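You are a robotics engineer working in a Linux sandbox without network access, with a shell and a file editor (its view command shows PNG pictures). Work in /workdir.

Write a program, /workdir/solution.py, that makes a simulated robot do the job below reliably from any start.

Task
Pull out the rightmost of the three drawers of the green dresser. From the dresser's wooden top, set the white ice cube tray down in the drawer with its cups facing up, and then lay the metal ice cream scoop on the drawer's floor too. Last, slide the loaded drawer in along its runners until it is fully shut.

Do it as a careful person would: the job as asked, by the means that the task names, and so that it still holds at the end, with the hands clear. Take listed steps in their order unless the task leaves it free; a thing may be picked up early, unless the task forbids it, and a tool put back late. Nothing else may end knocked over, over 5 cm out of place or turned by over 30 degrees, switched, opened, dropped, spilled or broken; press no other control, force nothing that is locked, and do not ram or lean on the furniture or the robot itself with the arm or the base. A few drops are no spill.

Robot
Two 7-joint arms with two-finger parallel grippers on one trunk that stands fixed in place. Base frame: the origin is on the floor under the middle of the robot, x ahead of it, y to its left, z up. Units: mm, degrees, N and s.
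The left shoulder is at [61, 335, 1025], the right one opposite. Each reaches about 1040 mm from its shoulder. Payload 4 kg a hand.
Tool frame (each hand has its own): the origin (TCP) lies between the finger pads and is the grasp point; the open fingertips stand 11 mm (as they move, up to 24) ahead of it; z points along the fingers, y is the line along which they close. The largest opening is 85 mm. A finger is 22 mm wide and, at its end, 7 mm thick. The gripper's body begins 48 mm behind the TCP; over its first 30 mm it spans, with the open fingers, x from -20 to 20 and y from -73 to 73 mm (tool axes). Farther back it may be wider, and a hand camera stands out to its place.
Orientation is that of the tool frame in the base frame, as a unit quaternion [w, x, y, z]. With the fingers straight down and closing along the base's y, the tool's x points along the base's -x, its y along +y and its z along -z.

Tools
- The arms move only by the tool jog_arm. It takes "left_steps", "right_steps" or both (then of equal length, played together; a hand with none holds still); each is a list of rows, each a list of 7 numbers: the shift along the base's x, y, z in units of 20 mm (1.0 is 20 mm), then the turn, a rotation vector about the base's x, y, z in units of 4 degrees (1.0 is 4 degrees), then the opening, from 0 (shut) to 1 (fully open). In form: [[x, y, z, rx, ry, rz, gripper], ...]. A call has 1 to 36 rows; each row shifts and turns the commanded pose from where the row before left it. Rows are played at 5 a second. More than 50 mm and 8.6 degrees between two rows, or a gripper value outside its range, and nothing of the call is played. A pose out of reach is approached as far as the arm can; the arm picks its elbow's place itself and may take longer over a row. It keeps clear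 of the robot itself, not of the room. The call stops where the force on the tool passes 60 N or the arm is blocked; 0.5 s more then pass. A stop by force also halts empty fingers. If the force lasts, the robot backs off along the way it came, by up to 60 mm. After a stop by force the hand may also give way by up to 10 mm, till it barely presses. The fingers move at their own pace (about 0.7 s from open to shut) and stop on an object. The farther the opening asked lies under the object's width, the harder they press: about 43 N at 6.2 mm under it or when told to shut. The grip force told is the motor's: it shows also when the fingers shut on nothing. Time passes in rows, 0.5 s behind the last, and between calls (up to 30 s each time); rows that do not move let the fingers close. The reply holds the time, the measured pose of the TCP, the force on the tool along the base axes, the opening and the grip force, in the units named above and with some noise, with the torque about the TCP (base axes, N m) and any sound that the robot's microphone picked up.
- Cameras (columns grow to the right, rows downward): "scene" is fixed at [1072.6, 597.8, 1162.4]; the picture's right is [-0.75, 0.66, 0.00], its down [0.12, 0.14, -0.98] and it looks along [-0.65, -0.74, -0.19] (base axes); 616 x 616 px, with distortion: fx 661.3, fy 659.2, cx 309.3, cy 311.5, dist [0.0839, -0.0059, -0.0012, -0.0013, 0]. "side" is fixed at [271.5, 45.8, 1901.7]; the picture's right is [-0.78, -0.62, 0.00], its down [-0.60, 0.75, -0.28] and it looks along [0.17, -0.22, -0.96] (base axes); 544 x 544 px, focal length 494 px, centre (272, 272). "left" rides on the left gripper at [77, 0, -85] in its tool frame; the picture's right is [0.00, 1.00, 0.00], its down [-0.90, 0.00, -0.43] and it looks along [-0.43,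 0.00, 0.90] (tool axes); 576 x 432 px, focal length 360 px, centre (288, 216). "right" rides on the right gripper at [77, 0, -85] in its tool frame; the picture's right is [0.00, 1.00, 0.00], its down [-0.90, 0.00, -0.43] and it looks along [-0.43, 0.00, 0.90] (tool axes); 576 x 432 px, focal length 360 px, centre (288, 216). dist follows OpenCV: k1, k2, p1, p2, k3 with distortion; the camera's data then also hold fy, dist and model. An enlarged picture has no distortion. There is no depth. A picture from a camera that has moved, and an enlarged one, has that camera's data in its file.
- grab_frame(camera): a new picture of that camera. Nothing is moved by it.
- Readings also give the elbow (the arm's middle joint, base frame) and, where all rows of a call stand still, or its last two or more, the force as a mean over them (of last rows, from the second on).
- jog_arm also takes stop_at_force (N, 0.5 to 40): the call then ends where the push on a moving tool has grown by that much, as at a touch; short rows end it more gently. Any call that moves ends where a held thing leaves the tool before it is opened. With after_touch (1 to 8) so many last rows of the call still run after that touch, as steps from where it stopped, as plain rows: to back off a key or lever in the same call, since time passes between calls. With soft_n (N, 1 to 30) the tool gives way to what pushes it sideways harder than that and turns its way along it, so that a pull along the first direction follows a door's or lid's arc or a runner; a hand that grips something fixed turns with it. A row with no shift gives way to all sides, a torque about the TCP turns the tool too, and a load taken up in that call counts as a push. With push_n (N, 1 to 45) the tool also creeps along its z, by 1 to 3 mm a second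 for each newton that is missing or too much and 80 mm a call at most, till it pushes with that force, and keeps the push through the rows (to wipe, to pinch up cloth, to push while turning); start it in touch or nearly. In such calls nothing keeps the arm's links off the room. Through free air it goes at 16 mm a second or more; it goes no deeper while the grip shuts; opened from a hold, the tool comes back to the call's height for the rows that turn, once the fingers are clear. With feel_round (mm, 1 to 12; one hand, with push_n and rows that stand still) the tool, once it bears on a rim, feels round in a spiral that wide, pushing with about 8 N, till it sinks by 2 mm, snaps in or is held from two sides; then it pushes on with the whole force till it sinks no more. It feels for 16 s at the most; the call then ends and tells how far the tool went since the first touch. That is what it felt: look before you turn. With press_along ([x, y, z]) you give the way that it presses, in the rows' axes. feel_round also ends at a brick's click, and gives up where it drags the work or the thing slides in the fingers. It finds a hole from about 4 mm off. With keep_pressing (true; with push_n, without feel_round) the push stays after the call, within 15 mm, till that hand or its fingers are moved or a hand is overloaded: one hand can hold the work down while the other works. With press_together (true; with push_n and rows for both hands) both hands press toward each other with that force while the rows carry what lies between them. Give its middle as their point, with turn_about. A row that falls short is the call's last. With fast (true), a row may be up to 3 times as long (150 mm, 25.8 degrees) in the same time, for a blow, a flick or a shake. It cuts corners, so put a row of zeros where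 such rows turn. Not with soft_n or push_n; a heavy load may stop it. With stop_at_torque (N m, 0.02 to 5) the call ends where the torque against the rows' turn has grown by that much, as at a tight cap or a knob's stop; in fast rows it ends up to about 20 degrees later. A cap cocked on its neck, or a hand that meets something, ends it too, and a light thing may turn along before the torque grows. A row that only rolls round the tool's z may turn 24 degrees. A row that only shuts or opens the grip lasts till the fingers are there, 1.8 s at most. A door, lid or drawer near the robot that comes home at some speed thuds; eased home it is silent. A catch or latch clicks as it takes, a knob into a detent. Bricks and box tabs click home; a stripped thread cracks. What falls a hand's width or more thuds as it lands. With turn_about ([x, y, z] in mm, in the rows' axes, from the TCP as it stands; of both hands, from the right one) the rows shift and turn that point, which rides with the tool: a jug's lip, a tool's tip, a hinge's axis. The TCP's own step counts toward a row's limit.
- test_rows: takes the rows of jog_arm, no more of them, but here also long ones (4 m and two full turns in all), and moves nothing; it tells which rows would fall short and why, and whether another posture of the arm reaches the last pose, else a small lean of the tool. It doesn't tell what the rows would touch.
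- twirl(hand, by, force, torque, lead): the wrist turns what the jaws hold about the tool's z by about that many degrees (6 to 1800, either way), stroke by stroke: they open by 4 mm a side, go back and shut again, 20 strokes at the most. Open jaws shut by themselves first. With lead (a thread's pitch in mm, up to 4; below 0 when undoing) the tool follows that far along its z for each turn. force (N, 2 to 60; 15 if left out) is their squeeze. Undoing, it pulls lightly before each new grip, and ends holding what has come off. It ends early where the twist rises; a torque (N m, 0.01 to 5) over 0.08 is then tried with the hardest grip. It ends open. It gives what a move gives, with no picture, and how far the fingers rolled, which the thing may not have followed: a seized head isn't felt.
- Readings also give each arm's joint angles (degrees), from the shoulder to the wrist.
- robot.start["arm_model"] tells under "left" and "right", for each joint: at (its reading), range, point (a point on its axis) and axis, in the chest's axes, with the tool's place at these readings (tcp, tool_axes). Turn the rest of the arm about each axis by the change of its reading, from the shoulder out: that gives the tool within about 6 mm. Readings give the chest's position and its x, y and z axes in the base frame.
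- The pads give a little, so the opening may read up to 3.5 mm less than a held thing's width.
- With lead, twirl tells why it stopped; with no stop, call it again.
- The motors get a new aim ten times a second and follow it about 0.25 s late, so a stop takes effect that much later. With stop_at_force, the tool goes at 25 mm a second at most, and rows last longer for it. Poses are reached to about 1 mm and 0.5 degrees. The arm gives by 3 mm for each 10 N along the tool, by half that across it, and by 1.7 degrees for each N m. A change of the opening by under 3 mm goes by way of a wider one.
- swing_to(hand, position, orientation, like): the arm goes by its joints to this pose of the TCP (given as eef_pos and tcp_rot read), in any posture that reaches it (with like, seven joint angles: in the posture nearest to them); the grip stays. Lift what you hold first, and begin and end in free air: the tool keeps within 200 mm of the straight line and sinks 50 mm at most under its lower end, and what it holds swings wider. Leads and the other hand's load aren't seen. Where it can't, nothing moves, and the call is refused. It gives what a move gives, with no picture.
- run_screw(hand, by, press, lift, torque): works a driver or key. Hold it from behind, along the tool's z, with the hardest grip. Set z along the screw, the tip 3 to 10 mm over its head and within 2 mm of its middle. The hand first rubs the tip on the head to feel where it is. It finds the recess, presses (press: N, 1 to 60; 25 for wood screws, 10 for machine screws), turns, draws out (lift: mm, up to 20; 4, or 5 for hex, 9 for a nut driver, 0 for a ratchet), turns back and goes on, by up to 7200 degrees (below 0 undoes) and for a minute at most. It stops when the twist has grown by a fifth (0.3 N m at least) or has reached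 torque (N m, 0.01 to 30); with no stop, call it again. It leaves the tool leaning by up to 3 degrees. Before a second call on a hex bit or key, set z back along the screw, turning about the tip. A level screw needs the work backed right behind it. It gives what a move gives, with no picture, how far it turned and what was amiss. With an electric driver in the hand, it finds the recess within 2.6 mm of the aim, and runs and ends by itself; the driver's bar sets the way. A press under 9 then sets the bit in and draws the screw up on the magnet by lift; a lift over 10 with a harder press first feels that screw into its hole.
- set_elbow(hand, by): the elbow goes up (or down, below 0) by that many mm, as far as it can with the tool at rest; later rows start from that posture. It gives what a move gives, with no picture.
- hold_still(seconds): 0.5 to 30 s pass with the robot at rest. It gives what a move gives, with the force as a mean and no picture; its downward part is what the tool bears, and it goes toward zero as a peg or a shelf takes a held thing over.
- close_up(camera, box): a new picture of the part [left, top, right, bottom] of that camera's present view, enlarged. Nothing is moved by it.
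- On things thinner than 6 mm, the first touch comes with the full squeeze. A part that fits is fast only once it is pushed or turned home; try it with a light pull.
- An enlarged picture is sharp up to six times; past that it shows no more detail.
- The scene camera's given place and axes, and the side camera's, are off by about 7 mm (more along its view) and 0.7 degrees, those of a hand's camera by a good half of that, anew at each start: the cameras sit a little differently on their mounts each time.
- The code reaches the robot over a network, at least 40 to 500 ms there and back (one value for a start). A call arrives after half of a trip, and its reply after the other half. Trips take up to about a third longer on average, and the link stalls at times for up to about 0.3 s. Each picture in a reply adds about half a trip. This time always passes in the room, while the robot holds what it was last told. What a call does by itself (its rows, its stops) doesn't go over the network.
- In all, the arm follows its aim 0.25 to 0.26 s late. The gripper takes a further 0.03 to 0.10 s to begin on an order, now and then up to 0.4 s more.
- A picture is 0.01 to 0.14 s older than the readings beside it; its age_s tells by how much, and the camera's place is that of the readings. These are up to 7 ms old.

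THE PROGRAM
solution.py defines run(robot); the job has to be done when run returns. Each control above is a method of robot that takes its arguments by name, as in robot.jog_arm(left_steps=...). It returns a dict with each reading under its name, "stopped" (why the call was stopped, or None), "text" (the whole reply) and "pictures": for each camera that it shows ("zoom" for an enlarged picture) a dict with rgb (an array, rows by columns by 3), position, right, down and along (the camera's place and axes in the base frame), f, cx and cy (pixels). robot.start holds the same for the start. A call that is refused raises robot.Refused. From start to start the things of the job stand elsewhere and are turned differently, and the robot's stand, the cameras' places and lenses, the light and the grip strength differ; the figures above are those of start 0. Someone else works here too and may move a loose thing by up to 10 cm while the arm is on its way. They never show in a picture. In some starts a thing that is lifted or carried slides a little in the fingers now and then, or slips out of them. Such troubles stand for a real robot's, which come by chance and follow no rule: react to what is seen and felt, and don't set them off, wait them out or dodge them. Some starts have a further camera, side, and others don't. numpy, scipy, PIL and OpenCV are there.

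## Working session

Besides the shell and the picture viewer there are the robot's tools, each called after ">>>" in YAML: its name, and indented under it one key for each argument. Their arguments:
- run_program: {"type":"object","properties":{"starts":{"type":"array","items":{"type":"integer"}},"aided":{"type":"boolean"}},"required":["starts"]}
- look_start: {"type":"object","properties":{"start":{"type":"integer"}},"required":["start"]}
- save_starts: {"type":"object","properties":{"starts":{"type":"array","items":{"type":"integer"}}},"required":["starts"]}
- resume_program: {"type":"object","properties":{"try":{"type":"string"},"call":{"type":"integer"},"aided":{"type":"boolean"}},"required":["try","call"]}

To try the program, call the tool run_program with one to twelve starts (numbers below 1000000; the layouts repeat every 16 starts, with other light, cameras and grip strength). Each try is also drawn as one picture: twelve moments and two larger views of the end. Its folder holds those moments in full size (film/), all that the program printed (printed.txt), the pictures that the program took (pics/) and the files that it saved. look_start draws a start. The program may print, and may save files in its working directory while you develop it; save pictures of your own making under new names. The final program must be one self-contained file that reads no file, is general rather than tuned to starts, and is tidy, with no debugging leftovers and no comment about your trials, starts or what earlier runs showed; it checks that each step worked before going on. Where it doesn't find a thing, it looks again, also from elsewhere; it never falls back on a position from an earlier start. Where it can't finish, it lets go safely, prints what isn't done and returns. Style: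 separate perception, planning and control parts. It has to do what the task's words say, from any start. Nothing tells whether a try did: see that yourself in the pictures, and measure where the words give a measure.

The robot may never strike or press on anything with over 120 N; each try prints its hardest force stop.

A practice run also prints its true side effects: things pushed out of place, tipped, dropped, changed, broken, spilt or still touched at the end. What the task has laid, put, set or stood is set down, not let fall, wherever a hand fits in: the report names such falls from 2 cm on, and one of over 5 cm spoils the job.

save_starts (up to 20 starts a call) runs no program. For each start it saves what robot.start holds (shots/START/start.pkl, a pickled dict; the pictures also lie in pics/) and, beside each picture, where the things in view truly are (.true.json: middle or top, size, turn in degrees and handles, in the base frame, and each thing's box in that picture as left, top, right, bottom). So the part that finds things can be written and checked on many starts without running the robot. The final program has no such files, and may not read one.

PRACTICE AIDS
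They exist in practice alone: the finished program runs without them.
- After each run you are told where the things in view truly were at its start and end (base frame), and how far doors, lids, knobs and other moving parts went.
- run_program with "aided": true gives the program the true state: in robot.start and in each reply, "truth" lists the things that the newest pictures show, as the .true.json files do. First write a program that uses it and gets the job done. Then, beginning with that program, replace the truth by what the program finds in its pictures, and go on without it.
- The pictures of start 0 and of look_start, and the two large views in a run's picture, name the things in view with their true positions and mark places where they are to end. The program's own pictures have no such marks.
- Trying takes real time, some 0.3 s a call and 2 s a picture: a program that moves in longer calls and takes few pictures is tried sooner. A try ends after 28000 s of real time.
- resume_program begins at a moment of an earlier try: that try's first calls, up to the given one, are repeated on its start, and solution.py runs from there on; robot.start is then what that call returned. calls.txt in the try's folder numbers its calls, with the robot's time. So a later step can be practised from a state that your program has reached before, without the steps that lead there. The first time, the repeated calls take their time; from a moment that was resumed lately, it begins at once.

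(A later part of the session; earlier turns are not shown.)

```bash
cd /workdir && cat src/c_see.py
```

```text
# ================================================================================================
# Perception
# ================================================================================================

REDNESS, WARMTH = np.array([1.0, -1.0, 0.0]), np.array([1.0, 0.0, -1.0])     # mixes of log r, g, b


class View:
    """A picture in log colours, its camera, and which pixels the robot itself hides."""

    def __init__(self, picture, mount=np.eye(4)):
        axes = np.column_stack([picture["right"], picture["down"], picture["along"]])
        self.camera = pose(picture["position"], Rotation.from_matrix(axes).as_matrix()) @ mount
        self.focal = np.array([picture["f"], picture.get("fy") or picture["f"]])
        self.centre = np.array([picture["cx"], picture["cy"]]) - 0.5
        self.distortion = picture.get("dist")
        self.colours = np.log(np.asarray(picture["rgb"], np.float32)[..., :3] + 10)
        self.hidden = np.zeros(self.colours.shape[:2], np.uint8)

    def pixels(self, points):
        """Where points of the base frame appear; far outside the picture if they are not ahead."""
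        local = carried(inverse(self.camera), points)
        flat = local[..., :2] / np.maximum(local[..., 2:], 1e-3)
        if self.distortion is not None:
            k1, k2, p1, p2, k3 = self.distortion
            r = np.minimum((flat ** 2).sum(-1, keepdims=True), 1)
            flat = (flat * (1 + k1 * r + k2 * r ** 2 + k3 * r ** 3 + 2 * (flat @ [p2, p1])[..., None])
                    + r * [p2, p1])
        return np.clip(flat * self.focal + self.centre, -9000, 9000)

    def hide_balls(self, centres, radii):
        depths = carried(inverse(self.camera), centres)[:, 2]
        for pixel, radius, depth in zip(self.pixels(centres), radii, depths):
            if depth > radius:
                cv2.circle(self.hidden, tuple(pixel.astype(int).tolist()), int(self.focal[0] * radius / depth), 1, -1)

    def hide_shape(self, corners):
        cv2.fillConvexPoly(self.hidden, cv2.convexHull(self.pixels(corners).astype(np.int32)), 1)

    def hide_fingers(self, tool, opening):
        inner, tip = opening / 2 - 1, finger_reach(opening) + 1
        pad = np.vstack([lattice((-12, 12), (inner, inner + 9), (tip, tip - 38)),
                         lattice((-9, 9), [inner + 17], (tip - 10, tip - 38))])
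        linkage = np.vstack([lattice((-14, 16), (inner + 2, inner + 28), [tip - 32]), lattice((-20, 20), (8, 75), [-62])])
        for side, part in product((1, -1), (pad, linkage)):
            self.hide_shape(carried(tool, part * [1, side, 1]))

    def of_surface(self, dresser, surface, boxes):
        """This view with only those pixels whose rays get to the surface (dresser's frame) past all the boxes."""
        columns, rows = np.meshgrid(*[np.arange(size) for size in self.hidden.shape[::-1]])
        flat = (np.stack([columns, rows], -1) - self.centre) / self.focal
        camera = inverse(dresser) @ self.camera
        eye, rays = camera[:3, 3], np.dstack([flat, np.ones(flat.shape[:2])]) @ camera[:3, :3].T
        rays *= (surface.z - eye[2]) / np.minimum(rays[..., 2:], -1e-6)
        kept = covers(surface, eye + rays)
        for box in np.asarray(boxes, float):
            a, b = (box[0::2] - eye) / rays[kept], (box[1::2] - eye) / rays[kept]
            kept[kept] = np.minimum(a, b).max(-1).clip(0) >= np.maximum(a, b).min(-1).clip(max=0.99)
        view = copy(self)
        view.hidden = self.hidden | ~kept
        return view

    def colours_at(self, pixels, blur=0.7):
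        """Colours at these pixels; NaN where the picture doesn't show the room."""
        image = cv2.GaussianBlur(self.colours, (0, 0), blur)
        image[self.hidden > 0] = np.nan
        flat = np.float32(pixels).reshape(-1, 2)
        rows = np.resize(flat, (len(flat) // 1024 + 1, 1024, 2))
        found = cv2.remap(image, rows, None, cv2.INTER_LINEAR, borderValue=(np.nan,) * 3)
        return found.reshape(-1, 3)[:len(flat)].reshape(*pixels.shape[:-1], 3)

    def edge_normals(self, points, tangents):
        along = self.pixels(points + 0.5 * tangents) - self.pixels(points)
        return along[..., ::-1] * [1, -1] / np.maximum(np.linalg.norm(along, axis=-1, keepdims=True), 1e-9)

    def edge_strengths(self, pixels, normals, reach, mix=None):
        """How much the colour changes across these edges: in any way, or by how much one mix falls."""
        near, far = self.colours_at(np.stack([pixels - reach * normals, pixels + reach * normals]), 0.3 + reach / 2.5)
        return np.linalg.norm(near - far, axis=-1) if mix is None else (near - far) @ mix

    def clarity(self, points, tangents, reach):
        """How clearly edges run this way through these points (up to 1), however faint; NaN where they are hidden."""
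        normals = self.edge_normals(points, tangents)
        both_ways = np.stack([normals, normals[..., ::-1] * [1, -1]])
        across, along = self.edge_strengths(self.pixels(points), both_ways, reach)
        return (across - along) / (across + along + 0.06)


def placed(points, spots):
    """The points as they lie for each of many level placements (rows of x, y, yaw)."""
    cos, sin = np.cos(np.radians(spots[:, 2:])), np.sin(np.radians(spots[:, 2:]))
    x, y, z = np.transpose(points)
    return np.stack([spots[:, :1] + cos * x - sin * y, spots[:, 1:2] + sin * x + cos * y, z + 0 * cos], -1)


def best_near(score, centre, spans, count=7):
    """The best of a lattice of values round the centre."""
    candidates = centre + lattice(*[np.unique(np.linspace(-span, span, count)) for span in spans])
    return candidates[np.argmax(score(candidates))]


def nudge(change):
    """The small rigid motion given by three shifts and a rotation vector."""
    return pose(change[:3], Rotation.from_rotvec(change[3:], degrees=True).as_matrix())


def fit_edges(sights, frame, doubt, reaches, mix=None):
    """Move a frame so that the edges fixed in it fall on edges of the pictures.

    sights holds (view, points, tangents); doubt says how far each of the frame's six freedoms may be off;
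    reaches are the widths of the search in pixels, round by round. Also gives the share of edge points met.
    """
    change, met = np.zeros(6), 0.0

    def misses(scaled):
        moved = frame @ nudge(scaled * doubt)
        return np.concatenate([((view.pixels(carried(moved, points)) - targets) * normals).sum(1) * weights
                               for view, points, targets, normals, weights in matches] + [0.5 * scaled])

    for reach in reaches:
        moved, matches, offsets = frame @ nudge(change * doubt), [], []
        for view, points, tangents in sights:
            pixels = view.pixels(carried(moved, points))
            normals = view.edge_normals(carried(moved, points), tangents @ moved[:3, :3].T)
            steps = np.linspace(-reach, reach, 41)
            strengths = view.edge_strengths(pixels + steps[:, None, None] * normals, normals, 1.2, mix)
            seen = np.isfinite(strengths).all(0)
            strengths, pixels, normals = strengths[:, seen], pixels[seen], normals[seen]
            best = (strengths * (1 - 0.3 * (steps[:, None] / reach) ** 2)).argmax(0)
            weights = np.clip(strengths.max(0) / 0.15, 0, 1) * (best % 40 > 0)
            matches.append((view, points[seen], pixels + steps[best, None] * normals, normals, weights))
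            offsets.append(np.where(weights > 0.3, np.abs(steps[best]), np.inf))
        offsets = np.concatenate(offsets)
        met = np.sum(offsets < 0.42 * reach) / max(len(offsets), 20)
        change = least_squares(misses, change, loss="cauchy", f_scale=reach / 4).x
    return frame @ nudge(change * doubt), met


def calibrate_camera(picture, tool, opening):
    """How a hand camera really sits, told by where it sees its open fingers; None if they aren't made out."""
    view = View(picture)
    points, tangents = edge_points(FINGER_EDGES, 6)
    points = np.vstack([(points + opening / 2 * Y) * [1, side, 1] for side in (1, -1)])
    tangents = np.vstack([tangents * [1, side, 1] for side in (1, -1)])
    to_camera = inverse(view.camera) @ tool
    points, tangents = carried(to_camera, points), tangents @ to_camera[:3, :3].T
    normals = view.edge_normals(carried(view.camera, points), tangents @ view.camera[:3, :3].T)
    shift = np.zeros(3)
    for spans, count, reach in (((13, 13, 20), 17, 4), ((3, 3, 5), 7, 2)):
        def score(shifts):
            pixels = view.pixels(carried(view.camera, points + shifts[:, None]))
            return np.nan_to_num(view.edge_strengths(pixels, normals, reach)).clip(max=0.8).mean(1)
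        shift = best_near(score, shift, spans, count)
    seen, met = fit_edges([(view, points, tangents)], view.camera @ pose(shift), [4, 4, 4, 0.4, 0.4, 0.4], (8, 6, 4, 3))
    return inverse(seen) @ view.camera if met > 0.85 else None


def locate_dresser(views):
    """The dresser's frame, roughly: its red top and knob against the green paint and the floor."""
    along, deep = np.linspace(-400, 260, 16), np.linspace(30, 210, 6)
    ring = np.radians(np.arange(0, 360, 45))
    red = np.vstack([lattice(along, [25], [TOP_Z]), lattice([TOP_RIGHT - 25], deep, [TOP_Z]), [KNOB] * len(ring)])
    pale = np.vstack([lattice(along, [-20], [TOP_Z - 50]), lattice([TOP_RIGHT + 30], deep, [TOP_Z]),
                      KNOB + 55 * np.column_stack([np.cos(ring), 0 * ring, np.sin(ring)])])
    weights = np.r_[np.ones(len(along)), np.full(len(deep), 1.5), np.full(len(ring), 0.7)]

    def score(spots):
        total = 0
        for view in views:
            colours = view.colours_at(view.pixels(placed(np.vstack([red, pale]), spots)), 3.0) @ REDNESS
            total = total + np.nan_to_num(colours[:, :len(red)] - colours[:, len(red):]).clip(-0.3, 0.45) @ weights
        return total

    spots = lattice(np.arange(250, 900, 20), np.arange(-600, 400, 20), np.arange(-165, -14, 5))
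    spot = spots[np.argmax(np.concatenate([score(part) for part in np.array_split(spots, 10)]))]
    spot = best_near(score, spot, (24, 24, 5), 9)
    return level_pose(*spot[:2], 0, spot[2])


def refine_dresser(views, dresser):
    """The dresser's frame from the front and right edges of its top; None unless both are made out."""
    def front(view):
        z = TOP_UNDER if carried(inverse(dresser), view.camera[:3, 3])[1] < TOP_FRONT else TOP_Z - 4
        return view, *edge_points([((TOP_RIGHT - 15, TOP_FRONT, z), (-400, TOP_FRONT, z))], 70)

    def right(view):
        return view, *edge_points([((TOP_RIGHT, 215, TOP_Z - 4), (TOP_RIGHT, 20, TOP_Z - 4))], 40)

    if not views:
        return None
    fronts, rights = [front(view) for view in views], [right(view) for view in views]
    fitted, _ = fit_edges(fronts + rights, dresser, [30, 30, 0, 0, 0, 4], (32, 16, 6), WARMTH)
    met = [fit_edges(sights, fitted, np.zeros(6), [4], WARMTH)[1] for sights in (fronts, rights)]
    return fitted if min(met) > 0.6 else None


def locate_knob(view, expected):
    """The knob's middle (a frame turned like the dresser's) from its red outline; None if it isn't there."""
    def outline(frame):
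        eye = carried(inverse(frame), view.camera[:3, 3]) / KNOB_RADII
        sight, ring = unit(eye), np.radians(np.arange(0, 360, 8))[:, None]
        first = unit(np.cross(sight, Z))
        spokes = np.cos(ring) * first + np.sin(ring) * np.cross(sight, first)
        points = eye / (eye @ eye) + spokes * np.sqrt(1 - 1 / (eye @ eye))
        return points * KNOB_RADII, np.cross(spokes, sight) * KNOB_RADII / KNOB_RADII.max()

    def score(shifts):
        pixels = view.pixels(carried(expected, shifts[:, None] + points))
        return np.nan_to_num(view.edge_strengths(pixels, normals, 4, REDNESS)).mean(1)

    points, tangents = outline(expected)
    normals = view.edge_normals(carried(expected, points), tangents @ expected[:3, :3].T)
    frame = expected @ pose(best_near(score, np.zeros(3), (12, 36, 2), 19))
    for reaches in ((8, 5), (4, 3)):
        frame, met = fit_edges([(view, *outline(frame))], frame, [4, 10, 1, 0, 0, 0], reaches)
    return frame if met > 0.6 else None


def likeness(view, thing, frames):
    """For each placement: the evidence that the thing lies there, how closely the picture follows its
    pale shape against the wood (up to 1), and the share of the thing that is in view."""
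    inner, outer = carried_by_each(frames, thing.inner), carried_by_each(frames, thing.outer)
    outwards = (thing.outer - thing.outer.clip(thing.inner.min(0), thing.inner.max(0))) * [1, 1, 0]
    on_near_side = ((view.camera[:3, 3] - outer) * (outwards @ frames[:, :3, :3].transpose(0, 2, 1))).sum(-1) > 0
    outer[..., 2] -= on_near_side * thing.outer[:, 2]
    warmth = view.colours_at(view.pixels(np.hstack([inner, outer])), 1.0) @ WARMTH
    seen = np.isfinite(warmth)
    counts = seen.sum(1, keepdims=True).clip(1)
    pale, shape = [seen * (values - (seen * values).sum(1, keepdims=True) / counts)
                   for values in (-np.nan_to_num(warmth), np.arange(seen.shape[1]) < len(thing.inner))]
    evidence = (pale * shape).sum(1)
    closeness = evidence / np.sqrt((pale ** 2 + seen * 0.005).sum(1) * (shape ** 2).sum(1) + 1e-9)
    return evidence, closeness, seen[:, :len(thing.inner)].mean(1)


def match(view, thing, frames):
    evidence, closeness, _ = likeness(view, thing, frames)
    return evidence * closeness ** 4


def search_surface(view, thing, dresser, surface):
    """The level pose on the surface at which the picture looks most like the thing; None if it is bare."""
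    def score(spots):
        return match(view, thing, dresser @ level_poses(spots, surface.z))

    cells = lattice(*[np.arange(*limits, thing.search_step) for limits in zip(surface.low, surface.high)], [surface.z + 15])
    warmth = view.colours_at(view.pixels(carried(dresser, cells)), 1.5) @ WARMTH
    seen = np.isfinite(warmth)
    pale = cells[seen][warmth[seen] < np.percentile(warmth[seen], 85) - 0.18, :2] if seen.any() else []
    if not len(pale):
        return None
    spots = np.array([(x, y, yaw) for (x, y), yaw in product(pale, range(0, thing.period, 6))])
    scores = np.concatenate([score(part) for part in np.array_split(spots, len(spots) // 5000 + 1)])
    spots = np.array([best_near(score, spot, (12, 6, 4)) for spot in spots[np.argsort(-scores)[:12]]])
    return dresser @ level_poses(best_near(score, spots[score(spots).argmax()], (6, 6, 2))[None], surface.z)[0]


def fit_thing(view, thing, frame, changes):
    """The thing's pose from its edges, and the share of them that was met.

    The fit is tried from the best of the given changes of the frame, and from the frame itself.
    """
    def fit(start):
        sight = view, *thing.edges(carried(inverse(start), view.camera[:3, 3]))
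        return fit_edges([sight], start, np.array([4, 4, 0, 0, 0, 2]), np.array([3.5, 3, 3]) * max(scale, 1))

    eye = carried(inverse(frame), view.camera[:3, 3])
    scale = view.focal[0] / np.linalg.norm(eye)
    points, tangents = thing.edges(eye)
    normals = view.edge_normals(carried(frame, points), tangents @ frame[:3, :3].T)
    strengths = view.edge_strengths(view.pixels(carried_by_each(frame @ changes, points)), normals, 2 * scale)
    best = changes[np.nan_to_num(strengths).clip(max=0.5).mean(1).argmax()]
    return max(fit(frame @ best), fit(frame), key=lambda fitted: fitted[1])


def settle(view, thing, frame):
    """The level pose near this one that fits the picture best, and the share of its edges that was met."""
    spot = best_near(lambda spots: match(view, thing, frame @ level_poses(spots, 0)), np.zeros(3), (4, 8, 4))
    changes = level_poses(spot + lattice(np.linspace(-12, 12, 13), np.linspace(-6, 6, 9), np.linspace(-4, 4, 9)), 0)
    best, best_met = frame, -np.inf
    for side in thing.sides:
        fitted, met = fit_thing(view, thing, frame @ side, side @ changes @ side)
        if met > best_met + 0.1:
            best, best_met = fitted @ side, met
    return best, best_met


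def find_thing(view, thing, dresser, surface, expected):
    """The thing's pose on the surface (dresser's frame), or None unless it is made out for sure.

    Where it is expected, a part of it in view will do; elsewhere nearly all that doesn't overhang has to show.
    """
    guesses = [(search_surface(view, thing, dresser, surface), 0.0)]
    if expected is not None:
        expected = levelled(expected, surface.z)
        guesses.append((dresser @ expected, 0.08))
    place, best_quality, best_share = None, 1.0, 0.0
    for guess, trust in guesses:
        if guess is not None:
            frame, met = settle(view, thing, guess)
            _, (closeness,), (share,) = likeness(view, thing, frame[None])
            quality = met + closeness / 2 + trust
            if quality > best_quality and closeness > 0.65 and share > 0.2:
                place, best_quality = inverse(dresser) @ frame, quality
                best_share = share / max(covers(surface, carried(place, thing.inner)).mean(), 0.55)
    if place is not None and expected is not None:
        place = level_pose(*place[:3, 3], yaw_of(expected) + wrapped(yaw_of(place) - yaw_of(expected), thing.period))
        if is_near(place, expected):
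            return place
    return place if best_share > 0.78 else None


def search_outline(view, dresser, surface, step=2):
    """The level pose at which the picture best shows the scoop's outline, with its handle in this plane."""
    cells = np.stack(np.meshgrid(*map(np.arange, surface.low, surface.high, [step] * 2), surface.z), -1)[:, :, 0]
    maps = [np.nan_to_num(view.clarity(carried(dresser, cells), dresser[:3, :3] @ turn(Z, angle) @ X, 1.5))
            for angle in range(0, 180, 10)]
    maps = [cv2.dilate(values, np.ones((3, 3))) for values in maps]
    points, tangents = [part[::3] for part in scoop_edges(1e4 * Z)]
    headings, found = np.degrees(np.arctan2(tangents[:, 1], tangents[:, 0])), []
    for yaw in range(0, 360, 3):
        offsets = np.rint(points @ turn(Z, yaw).T / step).astype(int)
        scores = sum(np.roll(maps[round((heading + yaw) / 10) % len(maps)], (-row, -column), (0, 1))
                     for heading, (column, row, _) in zip(headings, offsets))
        found.append((scores.max(), *cells.reshape(-1, 3)[scores.argmax()] - 13 * Z, yaw))
    return dresser @ level_pose(*max(found)[1:])


def fit_outline(views, frame, in_depth):
    """How clearly the views show the scoop's outline near this pose, the share of it in each, and its pose.

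    With in_depth its height and slope are fitted too, which takes views from different sides.
    """
    def moved(changes):
        frames = np.tile(np.eye(4), (len(changes), 1, 1))
        frames[:, :3, :3] = Rotation.from_euler("ZY", changes[:, [2, 4]], degrees=True).as_matrix()
        frames[:, :3, 3] = changes[:, :3] * [1, 1, 0] + changes[:, 3:4] * unit(eyes[-1])
        return frame @ frames

    def clarities(frames, reach):
        turned = frames[:, :3, :3].transpose(0, 2, 1)
        return [view.clarity(carried_by_each(frames, points[::2]), tangents[::2] @ turned, reach * scale)
                for (view, points, tangents), scale in zip(sights, scales)]

    eyes = [carried(inverse(frame), view.camera[:3, 3]) for view in views]
    sights = [(view, *scoop_edges(eye)) for view, eye in zip(views, eyes)]
    scales = [view.focal[0] / np.linalg.norm(eye) for view, eye in zip(views, eyes)]
    change, free = np.zeros(5), np.array([1, 1, 1, in_depth, in_depth])
    for spans, reach in (((8, 6, 3, 20, 12), 2.5), ((3, 2, 1.2, 7, 5), 1.5), ((1.5, 1, 0.6, 3, 3), 1.2)):
        change = best_near(lambda changes: np.nansum(clarities(moved(changes), reach), (0, 2)), change, spans * free, 5)
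    doubt = np.array([4, 4, 3 * in_depth, 0, 2 * in_depth, 2])
    fitted, _ = fit_edges(sights, moved(change[None])[0], doubt, np.array([3, 2.5]) * max(min(scales), 1))
    clear = np.max(clarities(fitted @ level_poses(lattice((-1, 0, 1), (-1, 0, 1), [0]), 0), 1.5), axis=1)
    seen = np.isfinite(clear)
    return np.nansum(clear) / max(seen.sum(), 15), seen.mean(1), fitted


def settle_outline(views, frame, in_depth=False):
    """Like fit_outline, whether the bowl lies up or down; the pose is given as if it lay up."""
    fits = [(*fit_outline(views, frame @ side, in_depth), side) for side in SCOOP.sides]
    quality, shares, fitted, side = max(fits, key=lambda fit: fit[0])
    return quality, shares, fitted @ side


def find_by_outline(views, dresser, surface, expected, tray):
    """The scoop's pose (dresser's frame) on the drawer's floor or propped up by the tray; None unless it is sure.

    In the drawer it mirrors wood all round and is known by its outline alone, seen from two sides.
    """
    def guesses():
        if expected is not None and in_drawer(expected):
            yield dresser @ expected
        yield search_outline(views[-1], dresser, surface)

    for guess in guesses() if len(views) > 1 else []:
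        quality, shares, frame = settle_outline(views, guess, in_depth=True)
        balls = carried(frame, SCOOP.balls[:, :3])
        if balls[:, 2].max() < DRAWER_FLOOR + 32 or thing_gaps(balls, SCOOP.balls[:, 3], TRAY, dresser @ tray).min() > 10:
            quality, shares, frame = settle_outline(views, levelled(frame, DRAWER_FLOOR))
        eyes = np.array([view.camera[:3, 3] for view in views])[shares > 0.6]
        if quality > 0.6 and len(eyes) and np.linalg.norm(np.ptp(eyes, axis=0)) > 80:
            return inverse(dresser) @ frame
    return None


def refit_by_outline(view, dresser, expected):
    """The scoop's pose in the drawer from close by, at the height it is known to have; None unless it shows there."""
    quality, (share,), frame = settle_outline([view], dresser @ expected)
    return inverse(dresser) @ frame if quality > 0.55 and share > 0.3 else None
```

```bash
cd /workdir && cat src/d_kin.py src/e_plan.py
```

```text
# ================================================================================================
# Planning: the arms and the room
# ================================================================================================

class Arm:
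    """Kinematics and outline of one arm. All methods work on many postures at once."""

    def __init__(self, start, hand):
        model = start["arm_model"][hand]
        chest = pose(start["chest position"], np.transpose(start["chest axes"]))
        self.side = 1 if hand == "left" else -1
        self.barred = []        # postures that the arm would not swing to
        self.low, self.high = np.transpose(model["range"])
        self.reference = np.array(model["at"])
        self.points = carried(chest, model["point"])
        self.axes = np.array([unit(chest[:3, :3] @ axis) for axis in model["axis"]])
        self.tool = chest @ pose(model["tcp"], Rotation.from_matrix(np.transpose(model["tool_axes"])).as_matrix())
        tools, joints, axes = self.forward(np.zeros((1, 7)))
        self.upright = tools[0, :3, :3]
        self.senses = np.sign(np.sum(axes[0] * [Z, Y, Z, Y, Z, Y, Z], axis=1))
        self.shoulder = np.array([*joints[0, 0, :2], joints[0, 1, 2]])
        self.lengths = np.diff([*joints[0, 1::2, 2], tools[0, 2, 3]])

    def forward(self, angles):
        """Tool poses, and a point on and the direction of each joint's axis."""
        change = np.radians(angles - self.reference)[..., None, None]
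        frame = np.tile(np.eye(4), (len(angles), 1, 1))
        joints, axes = [], []
        for k, (point, axis) in enumerate(zip(self.points, self.axes)):
            joints.append(frame[:, :3, :3] @ point + frame[:, :3, 3])
            axes.append(frame[:, :3, :3] @ axis)
            cross = np.cross(np.eye(3), axis)
            frame[:, :3, :3] = frame[:, :3, :3] @ (np.eye(3) + np.sin(change[:, k]) * cross
                                                   + (1 - np.cos(change[:, k])) * (cross @ cross))
            frame[:, :3, 3] = joints[-1] - frame[:, :3, :3] @ point
        return frame @ self.tool, np.stack(joints, 1), np.stack(axes, 1)

    def follow(self, angles, goals, rounds=3):
        """The nearest postures that reach the goals, as the arm itself goes, and what is missing (mm)."""
        lever = 300.0
        for remaining in range(rounds, -1, -1):
            tools, joints, axes = self.forward(angles)
            spin = np.cross(tools[:, :3, :3], goals[..., :3, :3], axis=-2).sum(-1) / 2
            error = np.hstack([(goals[..., :3, 3] - tools[:, :3, 3]) / lever, spin])
            if not remaining:
                return angles, lever * np.linalg.norm(error, axis=1)
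            rates = np.concatenate([np.cross(axes, tools[:, None, :3, 3] - joints) / lever, axes], 2)
            gram = rates.transpose(0, 2, 1) @ rates + 1e-3 * np.eye(6)
            angles = angles + np.degrees(rates @ np.linalg.solve(gram, error[..., None]))[..., 0]

    def postures(self, goal):
        """Postures that reach the goal: the elbow all round its circle, shoulder and wrist either way."""
        upper, fore, hand = self.lengths
        reach = goal[:3, 3] - hand * goal[:3, 2] - self.shoulder
        cosine = (reach @ reach - upper ** 2 - fore ** 2) / (2 * upper * fore)
        if abs(cosine) >= 1:
            return np.empty((0, 7))
        bend = np.arccos(cosine)
        lead = np.arctan2(fore * np.sin(bend), upper + fore * cosine)
        first = Rotation.from_euler("ZY", [np.arctan2(reach[1], reach[0]), np.arccos(unit(reach)[2]) - lead])
        shoulders = Rotation.from_rotvec(np.radians(np.arange(-115, 120, 15))[:, None] * unit(reach)) * first
        wrists = (shoulders * Rotation.from_rotvec(bend * Y)).inv() * Rotation.from_matrix(goal[:3, :3] @ self.upright.T)
        either = [[e, e * [1, -1, 1] + [180, 0, 180]] for e in (r.as_euler("ZYZ", True) for r in (shoulders, wrists))]
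        elbow = np.full((len(shoulders), 1), np.degrees(bend))
        angles = wrapped(np.vstack([np.hstack([s, elbow, w]) for s, w in product(*either)]) * self.senses)
        angles, missing = self.follow(angles, goal)
        return angles[(missing < 1) & (self.slack(angles) > 0)]

    def slack(self, angles):
        """Degrees left to the nearest joint limit or to a stretched elbow."""
        return np.minimum(np.minimum(angles - self.low, self.high - angles).min(-1), angles[..., 3] - 10)

    def balls(self, angles):
        """Centres and radii of balls that cover the links, the hand and the fingers, in that order."""
        tools, joints, _ = self.forward(angles)
        hand = np.vstack([HAND_BALLS, FINGER_BALLS])
        links = [joints[:, a] + share * (joints[:, b] - joints[:, a]) for a, b, share, _ in LINK_BALLS]
        return (np.hstack([np.stack(links, 1), carried_by_each(tools, hand[:, :3])]),
                np.r_[[ball[3] for ball in LINK_BALLS], hand[:, 3]])

    def reaches(self, goal):
        wrist = goal[:3, 3] - self.lengths[2] * goal[:3, 2]
        return np.linalg.norm(wrist - self.shoulder) < self.lengths[:2].sum()


def crowding(gaps):
    """The cost of coming this close to something."""
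    return np.where(gaps > LEAST_GAP, 0.08 * np.maximum(25 - gaps, 0) ** 2, np.inf)


class Room:
    """What one arm has to keep clear of: the dresser, the robot's stand, the other arm and itself.

    The elbow also stays on its own side of the trunk.
    """

    def __init__(self, arm, dresser, travel, other_arm):
        self.arm, self.dresser, self.other_arm = arm, dresser, other_arm
        self.boxes = [*DRESSER_BOXES, THINGS_BOX, *drawer_boxes(travel)]

    def gaps(self, angles):
        """The gap round each of the arm's balls in each posture."""
        centres, radii = self.arm.balls(angles)
        own, hand = ball_gaps(centres, radii, *self.other_arm), slice(LINKS.stop, None)
        own[:, 2:] = np.minimum(own[:, 2:], box_gaps(centres[:, 2:], radii[2:], STAND_BOXES))
        own[:, hand] = np.minimum(own[:, hand], ball_gaps(centres[:, hand], radii[hand], centres[:, :3], radii[:3]))
        own[:, ELBOW] = np.minimum(own[:, ELBOW], self.arm.side * centres[:, ELBOW, 1] - SELF_GAP)
        for posture in self.arm.barred:
            own[:, ELBOW] = np.minimum(own[:, ELBOW], 2 * joint_distance(angles, posture))
        return np.minimum(own - SELF_GAP, box_gaps(carried(inverse(self.dresser), centres), radii, self.boxes))


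def joint_distance(a, b):
    return np.linalg.norm((a - b) * [1.5, 1.5, 1.2, 1.2, 0.7, 0.7, 0.5], axis=-1)


def find_route(room, start, goal):
    """Postures that lead from start to goal through free air, or None."""
    def clear(a, b):
        count = int(np.abs(b - a).max() / 4) + 2
        steps = a[:, None] + np.linspace(0, 1, count)[:, None] * (b - a)[:, None]
        gaps = room.gaps(steps.reshape(-1, 7)).min(1).reshape(len(a), count)
        away = np.minimum(joint_distance(steps, start) / 3 + end_gaps[0], joint_distance(steps, goal) / 3 + end_gaps[1])
        return (gaps >= np.minimum(away - 2, ROUTE_GAP)).all(1)

    end_gaps = room.gaps(np.array([start, goal])).min(1)
    if clear(start[None], goal[None])[0]:
        return [goal]
    random = np.random.default_rng(0)
    for spread in (15, 30, 50):
        vias = start + random.random((300, 1)) * (goal - start) + random.normal(0, spread, (300, 7))
        vias = vias[(room.arm.slack(vias) > 3) & (room.gaps(vias).min(1) > ROUTE_GAP)]
        vias = vias[np.argsort(joint_distance(vias, start) + joint_distance(vias, goal))[:80]]
        if not len(vias):
            continue
        out, back = clear(np.tile(start, (len(vias), 1)), vias), clear(vias, np.tile(goal, (len(vias), 1)))
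        if (out & back).any():
            return [vias[out & back][0], goal]
        pairs = np.array(list(product(vias[out][:10], vias[back][:10])))
        if len(pairs):
            linked = pairs[clear(pairs[:, 0], pairs[:, 1])]
            if len(linked):
                return [*linked[0], goal]
    return None


Option = namedtuple("Option", "path cost detail")       # tool poses, how little it is liked, what it is for
Plan = namedtuple("Plan", "hand option route cost")     # the route leads to the path's first pose


def rate_options(room, options, present):
    """(cost, option, first posture) of each way to go along one of the paths, which are of equal length."""
    arm = room.arm
    options = [option for option in options if all(map(arm.reaches, option.path))]
    found = [arm.postures(option.path[0]) for option in options]
    if not sum(map(len, found)):
        return []
    angles, which = np.vstack(found), np.repeat(np.arange(len(options)), [len(f) for f in found])
    free = room.gaps(angles).min(1) > SWING_GAP
    angles, which = angles[free], which[free]
    first, slack, gap = angles, np.full(len(angles), 20.0), np.full(len(angles), np.inf)
    for leg in range(len(options[0].path)):
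        ends = [(option.path[max(leg - 1, 0)], option.path[leg]) for option in options]
        count = int(np.max([apart(a, b) / [40, 10] for a, b in ends])) + 1
        for goals in np.stack([between(a, b, count) for a, b in ends], 1):
            if not len(angles):
                return []
            angles, missing = arm.follow(angles, goals[which], 2)
            gaps = room.gaps(angles)
            slack, gap = np.minimum(slack, arm.slack(angles)), np.minimum(gap, gaps[:, LINKS].min(1) - 5)
            good = (missing < 2) & (slack > LEAST_SLACK) & (gap > LEAST_GAP) & (gaps[:, NOT_FINGERS].min(1) > LEAST_GAP)
            angles, which, first, slack, gap = angles[good], which[good], first[good], slack[good], gap[good]
    costs = (np.array([option.cost for option in options])[which] + 0.1 * (20 - slack) ** 2 + crowding(gap)
             + 0.06 * joint_distance(first, present))
    return [(cost, options[k], posture) for cost, k, posture in zip(costs, which, first)]


def choose_plan(options, arms, best=None):
    """The cheapest plan among the options, or the best so far.

    arms gives for each hand its posture, the room for the option's path and the room for the way there.
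    """
    options = sorted(options, key=lambda option: option.cost)
    for first in range(0, len(options), 30):
        for hand, (present, path_room, route_room) in arms.items():
            batch = [option for option in options[first:first + 30] if best is None or option.cost + 10 < best.cost]
            for cost, option, posture in sorted(rate_options(path_room, batch, present), key=lambda rated: rated[0])[:4]:
                if best is not None and cost >= best.cost:
                    break
                route = find_route(route_room, present, posture)
                if route:
                    best = Plan(hand, option, route, cost)
    return best


# ================================================================================================
# Planning: looks, grasps and paths (options are given in the base frame)
# ================================================================================================

LIFT, HOVER, KNOB_STANDOFF = 42.0, 110.0, 75.0


def rest_options(arm):
    return [Option([tool_pose((x, arm.side * y, z), -Z, turn(Z, yaw) @ Y)], abs(x - 250) / 5, None)
            for x, y, z, yaw in lattice((200, 250), [490], [1200], range(0, 360, 30))]


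def look_options(dresser, lens, eye, target):
    """Poses whose camera looks at the target from near the eye, preferably upright."""
    options = []
    for offset, roll in product(lattice((-40, 0, 40), (-40, 0), (-50, 0)), range(-180, 180, 30)):
        along = unit(np.subtract(target, eye) - offset)
        camera = tool_pose(eye + offset, along, turn(along, roll) @ np.cross(along, X))
        options.append(Option([dresser @ camera @ inverse(lens)], np.abs(offset).sum() / 8 + abs(roll) / 2, None))
    return options


def greatest_travel(dresser):
    """How far the drawer can come out short of its stop and of the robot's stand."""
    face = lattice(np.linspace(-PANEL_HALF, PANEL_HALF, 9), [PANEL_FACE], [PANEL_LOW])
    return next((travel for travel in np.arange(DRAWER_TRAVEL - 10, 0, -2)
                 if box_gaps(carried(dresser, face - travel * Y), 0, STAND_BOXES).min() > 8), 0)


def knob_pose(dresser, travel):
    return dresser @ pose(KNOB - travel * Y)


def knob_options(dresser, start, ends):
    """Ways to take the knob at one travel of the drawer and to leave it at another (the first is preferred)."""
    options = []
    for end, side, pitch, flip in product(ends, (-90, -75, -50, -25, 0, 25, 50, 75), (30, 45, 60), (1, -1)):
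        tilt = turn(Y, side) @ turn(X, -pitch)
        grip = tool_pose((0, 0, 0), tilt @ Y, flip * tilt @ X)
        taken, left = knob_pose(dresser, start) @ grip, knob_pose(dresser, end) @ grip
        options.append(Option([backed(taken, KNOB_STANDOFF), taken, left, backed(left, KNOB_STANDOFF)],
                              abs(pitch - 45) / 2 + 2 * abs(end - ends[0]), (grip, end)))
    return options


Grasp = namedtuple("Grasp", "tool approach opening cost")       # tool pose and last way in, in the thing's frame


def tray_grasps():
    """The fingers go into two cups and pinch the wall between them; the hand may lean along that wall."""
    middle = product(lattice(range(-2, 3), [0]), [(Y, 30, 0)], ((0, 22), (8, 19), (15, 14)))
    cross = product(lattice(np.arange(-2.5, 3), (-0.5, 0.5)), [(X, 20, 12)], ((0, 22), (10, 20), (20, 17), (30, 15)))
    for cups, (closing, opening, cost), (lean, depth) in [*middle, *cross]:
        for ahead, flip in product((1, -1) if lean else [1], (1, -1)):
            along, tilt = ahead * np.cross(Z, closing), np.radians(lean)
            pointing = np.sin(tilt) * along - np.cos(tilt) * Z
            inside = (depth + 11 * np.sin(tilt)) * np.tan(tilt) / 2 * along - depth * Z
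            tip = np.r_[cups * CUP_PITCH, TRAY_HEIGHT] + inside
            yield Grasp(tool_pose(tip - TIP_AHEAD * pointing, pointing, flip * closing), unit(inside), opening,
                        cost + 4 * cups[0] ** 2 + 2 * (22 - depth))


def scoop_grasps():
    """The fingers take the handle near the scoop's balance, their tips just over the wood.

    Where there is little room, they open less and may take it elsewhere.
    """
    roomy = product([(-25, 44, 0)], (0, -12, 12, -25, 25, -40, 40), (0, -10, 10, -20, 20))
    tight = product([(-25, 35, 25), (-50, 35, 30), (-78, 33, 40), (5, 30, 30)],
                    range(-45, 46, 15), range(-24, 25, 8))
    for ((along, opening, cost), lean, roll), flip in product([*roomy, *tight], (1, -1)):
        tilt = turn(X, roll) @ turn(Y, lean)
        pointing = -tilt @ Z
        tip_height = 3 + 9 * abs(tilt[2, 0]) + (opening / 2 + 4) * abs(tilt[2, 1])
        on_axis = np.array([along, 0, 13]) + (13 - tip_height) / -pointing[2] * pointing
        yield Grasp(tool_pose(on_axis - TIP_AHEAD * pointing, pointing, flip * tilt @ Y), pointing, opening,
                    cost + lean ** 2 / 60 + roll ** 2 / 10)


GRASPS = {thing.name: sorted(grasps, key=lambda grasp: grasp.cost)
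          for thing, grasps in ((TRAY, tray_grasps()), (SCOOP, scoop_grasps()))}
# Where a thing may lie across the drawer (x) and how it may be turned: the tray leaves room for the scoop.
TRAY_BERTH = 55
BERTHS = {TRAY.name: ([TRAY_BERTH], (0, 180)), SCOOP.name: (range(-140, 141, 8), (0, 90, 180, 270))}
Transfer = namedtuple("Transfer", "grasp frames stows")         # frames: the thing's poses from lifted to laid down


def hand_balls(opening):
    """Balls (tool's frame) that cover the fingers at a small opening, and then the hand."""
    fingers = [(0, side * (opening / 2 + y), z, radius) for side in (-1, 1)
               for y, z, radius in ((1, 13, 10), (3, -3, 11), (12, -20, 16))]
    return np.vstack([fingers, HAND_BALLS])


def handling_cost(grasp, stows):
    """A poor grasp may do for a short way low over the top, but counts far more on the way into the drawer."""
    return 3 * grasp.cost if stows else grasp.cost + 45


class Carrier:
    """Plans how one thing gets from where it lies into the drawer. Works in the dresser's frame."""

    def __init__(self, thing, start, travel, obstacle):
        self.thing, self.start, self.travel, self.obstacle = thing, start, travel, obstacle
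        self.boxes = DRESSER_BOXES + drawer_boxes(travel)
        self.in_drawer, self.lifted = in_drawer(start), shifted(start, LIFT * Z)

    def crowding(self, grasp, frames, leaving=False):
        """The cost of the gaps round the load and round the hand, at each of these poses of the thing.

        On leaving its place, the thing may stay as close to others as it lay.
        """
        hand = hand_balls(grasp.opening)
        radii = np.r_[self.thing.balls[:, 3], hand[:, 3]]
        centres = carried_by_each(frames, np.vstack([self.thing.balls[:, :3], carried(grasp.tool, hand[:, :3])]))
        gaps = np.minimum(box_gaps(centres, radii, self.boxes), thing_gaps(centres, radii, *self.obstacle))
        if leaving:
            own = gaps[:, :len(self.thing.balls)]
            own += max(0, 2 * LEAST_GAP - own[0].min())
        return crowding(gaps[:, :-len(HAND_BALLS)].min(1)) + crowding(gaps[:, -len(HAND_BALLS):].min(1))

    def ways_into_drawer(self, grasp):
        """(cost, poses): down through the opening, on at a low level to where there is most room, and down."""
        across, turns = BERTHS[self.thing.name]
        front = DRAWER_FRONT - self.travel
        for yaw in turns:
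            spots = lattice(across, np.arange(front + 30, 0, 6), [yaw])
            costs = (self.crowding(grasp, level_poses(spots, DRAWER_FLOOR))
                     + 0.03 * np.abs(spots[:, 1] - front / 2) + 0.05 * np.abs(spots[:, 0] - across[0]))
            if not np.isfinite(costs.min()):
                continue
            goal = spots[costs.argmin()]
            changes = lattice((0, -30 * np.sign(goal[0])), range(-72, 25, 6), range(-60, 61, 20))
            entering = 0.05 * np.abs(changes[:, :2]).sum(1) + 0.1 * np.abs(changes[:, 2])
            worst = np.zeros(len(changes))
            for z in np.linspace(TOP_Z, DRAWER_FLOOR + LIFT, 12):
                left = np.isfinite(worst)
                if left.any():
                    worst[left] = np.maximum(worst[left], self.crowding(grasp, level_poses(goal + changes[left], z)))
            for sense in (-1, 0, 1):
                chosen = np.where(np.sign(changes[:, 2]) == sense, entering + worst, np.inf)
                if np.isfinite(chosen.min()):
                    entry = level_poses(goal + changes[[chosen.argmin()]], DRAWER_FLOOR + LIFT)[0]
                    laid = level_poses(goal[None], DRAWER_FLOOR)[0]
                    yield (costs.min() + chosen.min()) / 2, [shifted(entry, (TOP_Z - DRAWER_FLOOR) * Z), entry,
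                                                             shifted(laid, LIFT * Z), laid]

    def ways_within_drawer(self, grasp):
        """(cost, poses): for a thing that lies in the drawer already, low over the floor to a better place."""
        here = np.r_[self.start[:2, 3], yaw_of(self.start)]
        if self.thing is TRAY:
            spots = lattice([TRAY_BERTH], np.arange(DRAWER_FRONT + 60 - self.travel, 0, 6), [180 * round(here[2] / 180)])
        else:
            spots = here + lattice(range(-270, 181, 15), range(-90, 91, 15), range(-90, 91, 15))
            spots = spots[covers(drawer_level(self.travel), spots)]
        efforts = 0.1 * np.abs(spots - here).sum(1)
        costs = self.crowding(grasp, level_poses(spots, DRAWER_FLOOR)) + efforts
        for k in np.argsort(costs)[:25:5]:
            if np.isfinite(costs[k]):
                laid = level_poses(spots[[k]], DRAWER_FLOOR)[0]
                yield costs[k], [shifted(laid, (self.lifted[2, 3] - DRAWER_FLOOR) * Z)] * 3 + [laid]

    def ways_to_front(self, grasp):
        """(cost, poses): to a free place at the top's front, from where it can be taken afresh."""
        for yaw in range(0, 360, 45):
            spots = lattice(range(-140, 141, 40), (80, 110, 140), [yaw])
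            costs = (self.crowding(grasp, level_poses(spots, TOP_Z + 14)) / 2
                     + 0.1 * np.linalg.norm(spots[:, :2] - (20, 80), axis=1))
            if np.isfinite(costs.min()):
                laid = level_poses(spots[[costs.argmin()]], TOP_Z)[0]
                yield costs.min() - 6 + abs(wrapped(yaw, 180)) / 6, [shifted(laid, LIFT * Z)] * 3 + [laid]

    def approach(self, grasp):
        """The tool's poses on its way in: where the swing ends, where it looks, where it grasps."""
        taken = self.start @ grasp.tool
        hover = shifted(backed(taken, HOVER), -Y * np.clip(taken[1, 3] - 150, 0, 40))
        return [backed(hover, 130 * self.in_drawer), hover, taken]

    def options(self, grasp, stows, dresser):
        """Options with this grasp that end in the drawer, or else at the top's front."""
        hand = hand_balls(grasp.opening)
        room = thing_gaps(carried(self.start @ grasp.tool, hand[:, :3]), hand[:, 3], *self.obstacle).min()
        taking = self.crowding(grasp, self.lifted[None], True)[0] + crowding(room + LEAST_GAP)
        if not np.isfinite(taking):
            return
        ways = self.ways_within_drawer if self.in_drawer else self.ways_into_drawer if stows else self.ways_to_front
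        for cost, ending in ways(grasp):
            drawn = shifted(self.lifted, (ending[0] - self.lifted)[:3, 3] * [0.3, 0.6, 0])
            frames = [self.lifted, drawn, *ending]
            legs = [np.array([a, *between(a, b, int(max(apart(a, b) / [20, 8])) + 1)]) for a, b in zip(frames, frames[1:-1])]
            if all(np.isfinite(self.crowding(grasp, leg, self.in_drawer or leg is legs[0])).all() for leg in legs):
                path = [dresser @ tool for tool in self.approach(grasp) + [frame @ grasp.tool for frame in frames]]
                cost += handling_cost(grasp, stows) + taking / 2 + apart(drawn, ending[0])[1] / 20
                yield Option(path, cost, Transfer(grasp, frames, stows))

    def plan(self, dresser, arms, may_stage):
        """Straight into the drawer if a good grasp allows it, or else, if it may, to the top's front first."""
        grasps = [grasp for grasp in GRASPS[self.thing.name]
                  if any(room.arm.reaches(dresser @ self.start @ grasp.tool) for _, room, _ in arms.values())]
        endings = [True, False] if may_stage and not self.in_drawer else [True]
        kinds = sorted(product(grasps, endings), key=lambda kind: handling_cost(*kind))
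        best = None
        for first in range(0, len(kinds), 12):
            if best is None or handling_cost(*kinds[first]) + 20 < best.cost:
                options = [option for kind in kinds[first:first + 12] for option in self.options(*kind, dresser)]
                best = choose_plan(options, arms, best)
        return best
```

```bash
cd /workdir && cat src/f_control.py; cat dev/sub.py; cat dev/trace.py
```

```text
# ================================================================================================
# Control
# ================================================================================================

class Hand:
    """One arm with its gripper and its camera."""

    def __init__(self, robot, readings, name):
        self.robot, self.readings, self.name = robot, readings, name
        self.arm = Arm(robot.start, name)
        self.aim, self.opening = self.tool, FULL_OPENING        # what it was last told
        self.trail = []                                         # where it has been since its last swing
        self.rest = None
        picture = robot.start["pictures"][name]
        self.mount = calibrate_camera(picture, self.tool, self.width)
        self.lens = inverse(self.tool) @ View(picture).camera

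    @property
    def tool(self):
        w, x, y, z = self.readings[self.name + "_tcp_rot"]
        return pose(self.readings[self.name + "_eef_pos"], Rotation.from_quat([x, y, z, w]).as_matrix())

    @property
    def angles(self):
        return np.array(self.readings[self.name + "_joint angles"])

    @property
    def width(self):
        return self.readings[self.name + "_gripper_width"]

    def balls(self, angles=None):
        centres, radii = self.arm.balls((self.angles if angles is None else angles)[None])
        return centres[0], radii

    def call(self, control, **arguments):
        """Use one of the robot's controls; tells whether it ran to its end."""
        try:
            self.readings.update(control(**arguments))
        except self.robot.Refused as refusal:
            print(f"The {self.name} arm refused a move: {refusal}")
            return False
        return not self.readings["stopped"]

    def jog(self, rows, **how):
        rows = [[*map(float, row), self.opening / FULL_OPENING] for row in rows]
        return all(self.call(self.robot.jog_arm, **{self.name + "_steps": rows[first:first + 36]}, **how)
                   for first in range(0, len(rows), 36))

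    def move(self, goal, touch=7.0, step=12.0, **how):
        """Go straight to the pose, but stop at a touch of so many N; tells whether it got there."""
        if apart(self.aim, goal).max() < 0.1:
            return True
        shift, spin = difference(self.aim, goal)
        count = int(max(apart(self.aim, goal) / [step, 4])) + 1
        self.trail.append(self.aim)
        ran = self.jog([np.r_[shift / 20, spin / 4] / count] * count, stop_at_force=touch, **how)
        arrived = ran and (apart(self.tool, goal) < [6, 2.5]).all()
        self.aim = goal if arrived and "soft_n" not in how else self.tool
        return arrived

    def go(self, goal, **how):
        if not self.move(goal, **how) and (apart(self.tool, goal) > [4, 2]).any():
            raise Trouble(f"the {self.name} hand was held up")

    def grip(self, opening):
        self.opening = opening
        self.jog([np.zeros(6)])

    def swing(self, route):
        """Go through these postures, in stretches short enough to stay close to the way that was checked."""
        self.trail = []
        for posture in route:
            count = int(np.abs(posture - self.angles).max() / 30) + 1
            for stop in np.linspace(self.angles, posture, count + 1)[1:]:
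                goal = self.arm.forward(stop[None])[0][0]
                x, y, z, w = Rotation.from_matrix(goal[:3, :3]).as_quat().tolist()
                ran = self.call(self.robot.swing_to, hand=self.name, position=goal[:3, 3].tolist(),
                                orientation=[w, x, y, z], like=stop.tolist())
                self.aim = goal if ran else self.tool
                astray = np.abs(self.angles - stop).max() > 45 or np.abs(self.balls()[0] - self.balls(stop)[0]).max() > 50
                if astray or not ran:
                    self.arm.barred.append(stop)
                    raise Trouble(f"the {self.name} arm did not swing as planned")

    def picture(self):
        return self.robot.grab_frame(camera=self.name)["pictures"][self.name]

    def holds(self, thing):
        return thing.grip_widths[0] < self.width < thing.grip_widths[1]

    def set_down(self, thing, height):
        """Lower the held thing until it rests, with the tool at about this height; tells whether it does.

        If it has slid in the fingers it touches early, perhaps with one end, and is pressed level.
        """
        self.move(shifted(self.aim, (height - 8 - self.aim[2, 3]) * Z), touch=4, step=4)
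        if self.holds(thing) and 5 < self.tool[2, 3] - height < thing.sag:
            self.jog([np.zeros(6)] * 12, push_n=18, press_along=[0, 0, -1])
            self.aim = self.tool
        return self.tool[2, 3] - height < 22

    def withdraw(self):
        """Take the empty hand up from where it let go, out of the drawer the way it came, and clear of the top."""
        trail, self.trail = self.trail, []
        self.move(shifted(self.aim, 36 * Z))
        for place in reversed(trail):
            if self.aim[2, 3] < TOP_Z + 40 and place[2, 3] > self.aim[2, 3] - 3:
                self.move(place)
        rise = TOP_Z + 130 - self.aim[2, 3]
        if rise > 0:
            self.move(backed(self.aim, min(rise, 80)))
        self.grip(FULL_OPENING)
def sub(p,a,b):
    p='/workdir/'+p; s=open(p).read(); assert s.count(a)==1,(p,a,s.count(a)); open(p,'w').write(s.replace(a,b))


# ---- development tracing (not part of the final program)
import pickle, time, traceback
np.set_printoptions(precision=1, suppress=True, linewidth=200)
_J = {}
import builtins
def print(*a, **k):
    text = ' '.join(map(str, a))
    open('trace.txt', 'a').write(text + k.get('end', '\n'))
    if not text.startswith(' '): builtins.print(text)
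def _D(T):
    j = _J.get('job'); T = inverse(j.dresser) @ T if j and j.dresser is not None else T
    return T[:3, 3]
def _sp(f): return None if f is None else np.r_[f[:3, 3], yaw_of(f)]
def _truth(rep):
    for t in rep.get('truth') or []:
        if t['name'].startswith('ice') and _J.get('job') and _J['job'].dresser is not None:
            print('         truth', t['name'][-5:], _sp(inverse(_J['job'].dresser) @ level_pose(*t['centre'][:2], t['foot_top_z'][0], t['yaw'])), 'tilt', t['tilt'], 'z', t['centre'][2], *([] if not t.get('handles') else ['hz', t['handles'][0][2]]))
        if 'now' in t: pass
class _Proxy:
    def __init__(s, r): s.r = r; s.n = 0; s.start = r.start; s.Refused = r.Refused; s.last = None
    def __getattr__(s, name):
        def f(**k):
            s.n += 1
            try: rep = getattr(s.r, name)(**k); s.last = rep
            except s.Refused:
                print('      [%d] REFUSED' % s.n, name, np.array(k.get('like', [])), 'from', np.array(_J['job'].readings[k.get('hand', 'left') + '_joint angles'])); raise
            if name == 'swing_to':
                dq = np.array(rep[k['hand'] + '_joint angles']) - k['like']
                extra = [l[:200] for l in rep['text'].split('\n') if l.strip() and not l.startswith(('left_', 'right_', 'time_s', 'chest', 'left joints', 'right joints'))]
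                if np.abs(dq).max() > 14 or extra: print('      [%d] swing like' % s.n, np.array(k['like']), 'dq', dq, extra)
            if name == 'grab_frame':
                j = _J['job']; h = j.hands.get(k['camera'])
                print('  [%d] picture' % s.n, k['camera'], (inverse(h.tool) @ View(rep['pictures'][h.name]).camera)[:3, 3] if h else ''); _truth(rep)
                pickle.dump(dict(readings={a: b for a, b in j.readings.items() if a not in ('pictures', 'text')}, camera=k['camera'], picture=rep['pictures'][k['camera']],
                                 mount=h.mount if h else None, dresser=j.dresser, travel=j.travel, places=dict(j.places), truth=rep.get('truth')), open('look%03d.pkl' % s.n, 'wb'))
            return rep
        return f
def _wrap(cls, name, show):
    old = getattr(cls, name) if isinstance(cls, type) else cls[name]
    def new(*a, **k):
        t0 = time.process_time(); r = old(*a, **k); text = show(r, *a, **k)
        if text: print(text + (' (cpu %.0f)' % (time.process_time() - t0) if time.process_time() - t0 > 2 else ''))
        return r
    if isinstance(cls, type): setattr(cls, name, new)
    else: cls[name] = new
def _state(h):
    r = h.readings; extra = [l[:130] for l in r['text'].split('\n') if l.strip() and not l.startswith(('left_', 'right_', 'time_s', 'chest', 'left joints', 'right joints'))]
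    return '  [%d] t%.0f %s %s F%s w%.1f %s' % (h.robot.n, r['time_s'], h.name[0], _D(h.tool), np.array(r[h.name + '_wrist_force']), h.width, ' | '.join(extra))
_wrap(Hand, 'move', lambda r, h, goal, *a, **k: _state(h) + ' move %s off%s' % ('ok' if r else 'SHORT', apart(h.tool, goal)))
_wrap(Hand, 'grip', lambda r, h, o: _state(h) + ' grip %d' % o)
_wrap(Hand, 'swing', lambda r, h, route: _state(h) + ' swing x%d dq %.1f' % (len(route), np.abs(h.angles - route[-1]).max()))
_wrap(Job, 'spot', lambda r, j, th, inside, *a, **k: '      spot %s inside=%s -> %s' % (th.name[-5:], inside, _sp(j.places[th.name]) if r else None))
_wrap(globals(), 'settle_outline', lambda r, V, f, in_depth=False: '         outline depth=%d %s pitch %.0f q %.2f shares %s' % (in_depth, _sp(inverse(_J['job'].dresser) @ r[2]), np.degrees(np.arcsin(r[2][2, 0])), r[0], r[1]))
_wrap(Hand, 'set_down', lambda r, h, th, z: _state(h) + ' set_down %s high %.1f' % (r, h.tool[2, 3] - z))
_wrap(Job, 'see_knob', lambda r, j, h: '      knob %s' % _D(r))
_wrap(Job, 'get_ready', lambda r, j: '      dresser %s' % _sp(j.dresser))
def _desc(p, *a):
    if p is None: return '      PLAN none'
    t = p.option.detail; g = t.grasp; f = t.frames
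    return '      PLAN %s cost %.0f %s g%.0f tcp%s lean%s closing %s entry%s goal%s' % (p.hand, p.cost, 'DRAWER' if t.stows else 'stage', g.cost, g.tool[:2, 3].round(), np.degrees(np.arcsin(g.tool[:2, 2])).round(), 'xy'[np.abs(g.tool[:2, 1]).argmax()], _sp(f[3]), _sp(f[-1]))
_wrap(Carrier, 'plan', _desc)
_wrap(globals(), 'settle', lambda r, v, th, f: '         settle %s %s met %.2f close %.2f share %.2f' % (th.name[-5:], _sp(inverse(_J['job'].dresser) @ r[0]), r[1], *[x[0] for x in likeness(v, th, r[0][None])[1:]]))
_init = Job.__init__
def _init2(s, robot): _J['job'] = s; s.dresser = None; _init(s, robot)
Job.__init__ = _init2
_run = run
def run(robot):
    pickle.dump({k: robot.start[k] for k in ('arm_model', 'chest position', 'chest axes')}, open('model.pkl', 'wb'))
    try: _run(_Proxy(robot))
    except Exception: print('CRASH', traceback.format_exc())
```

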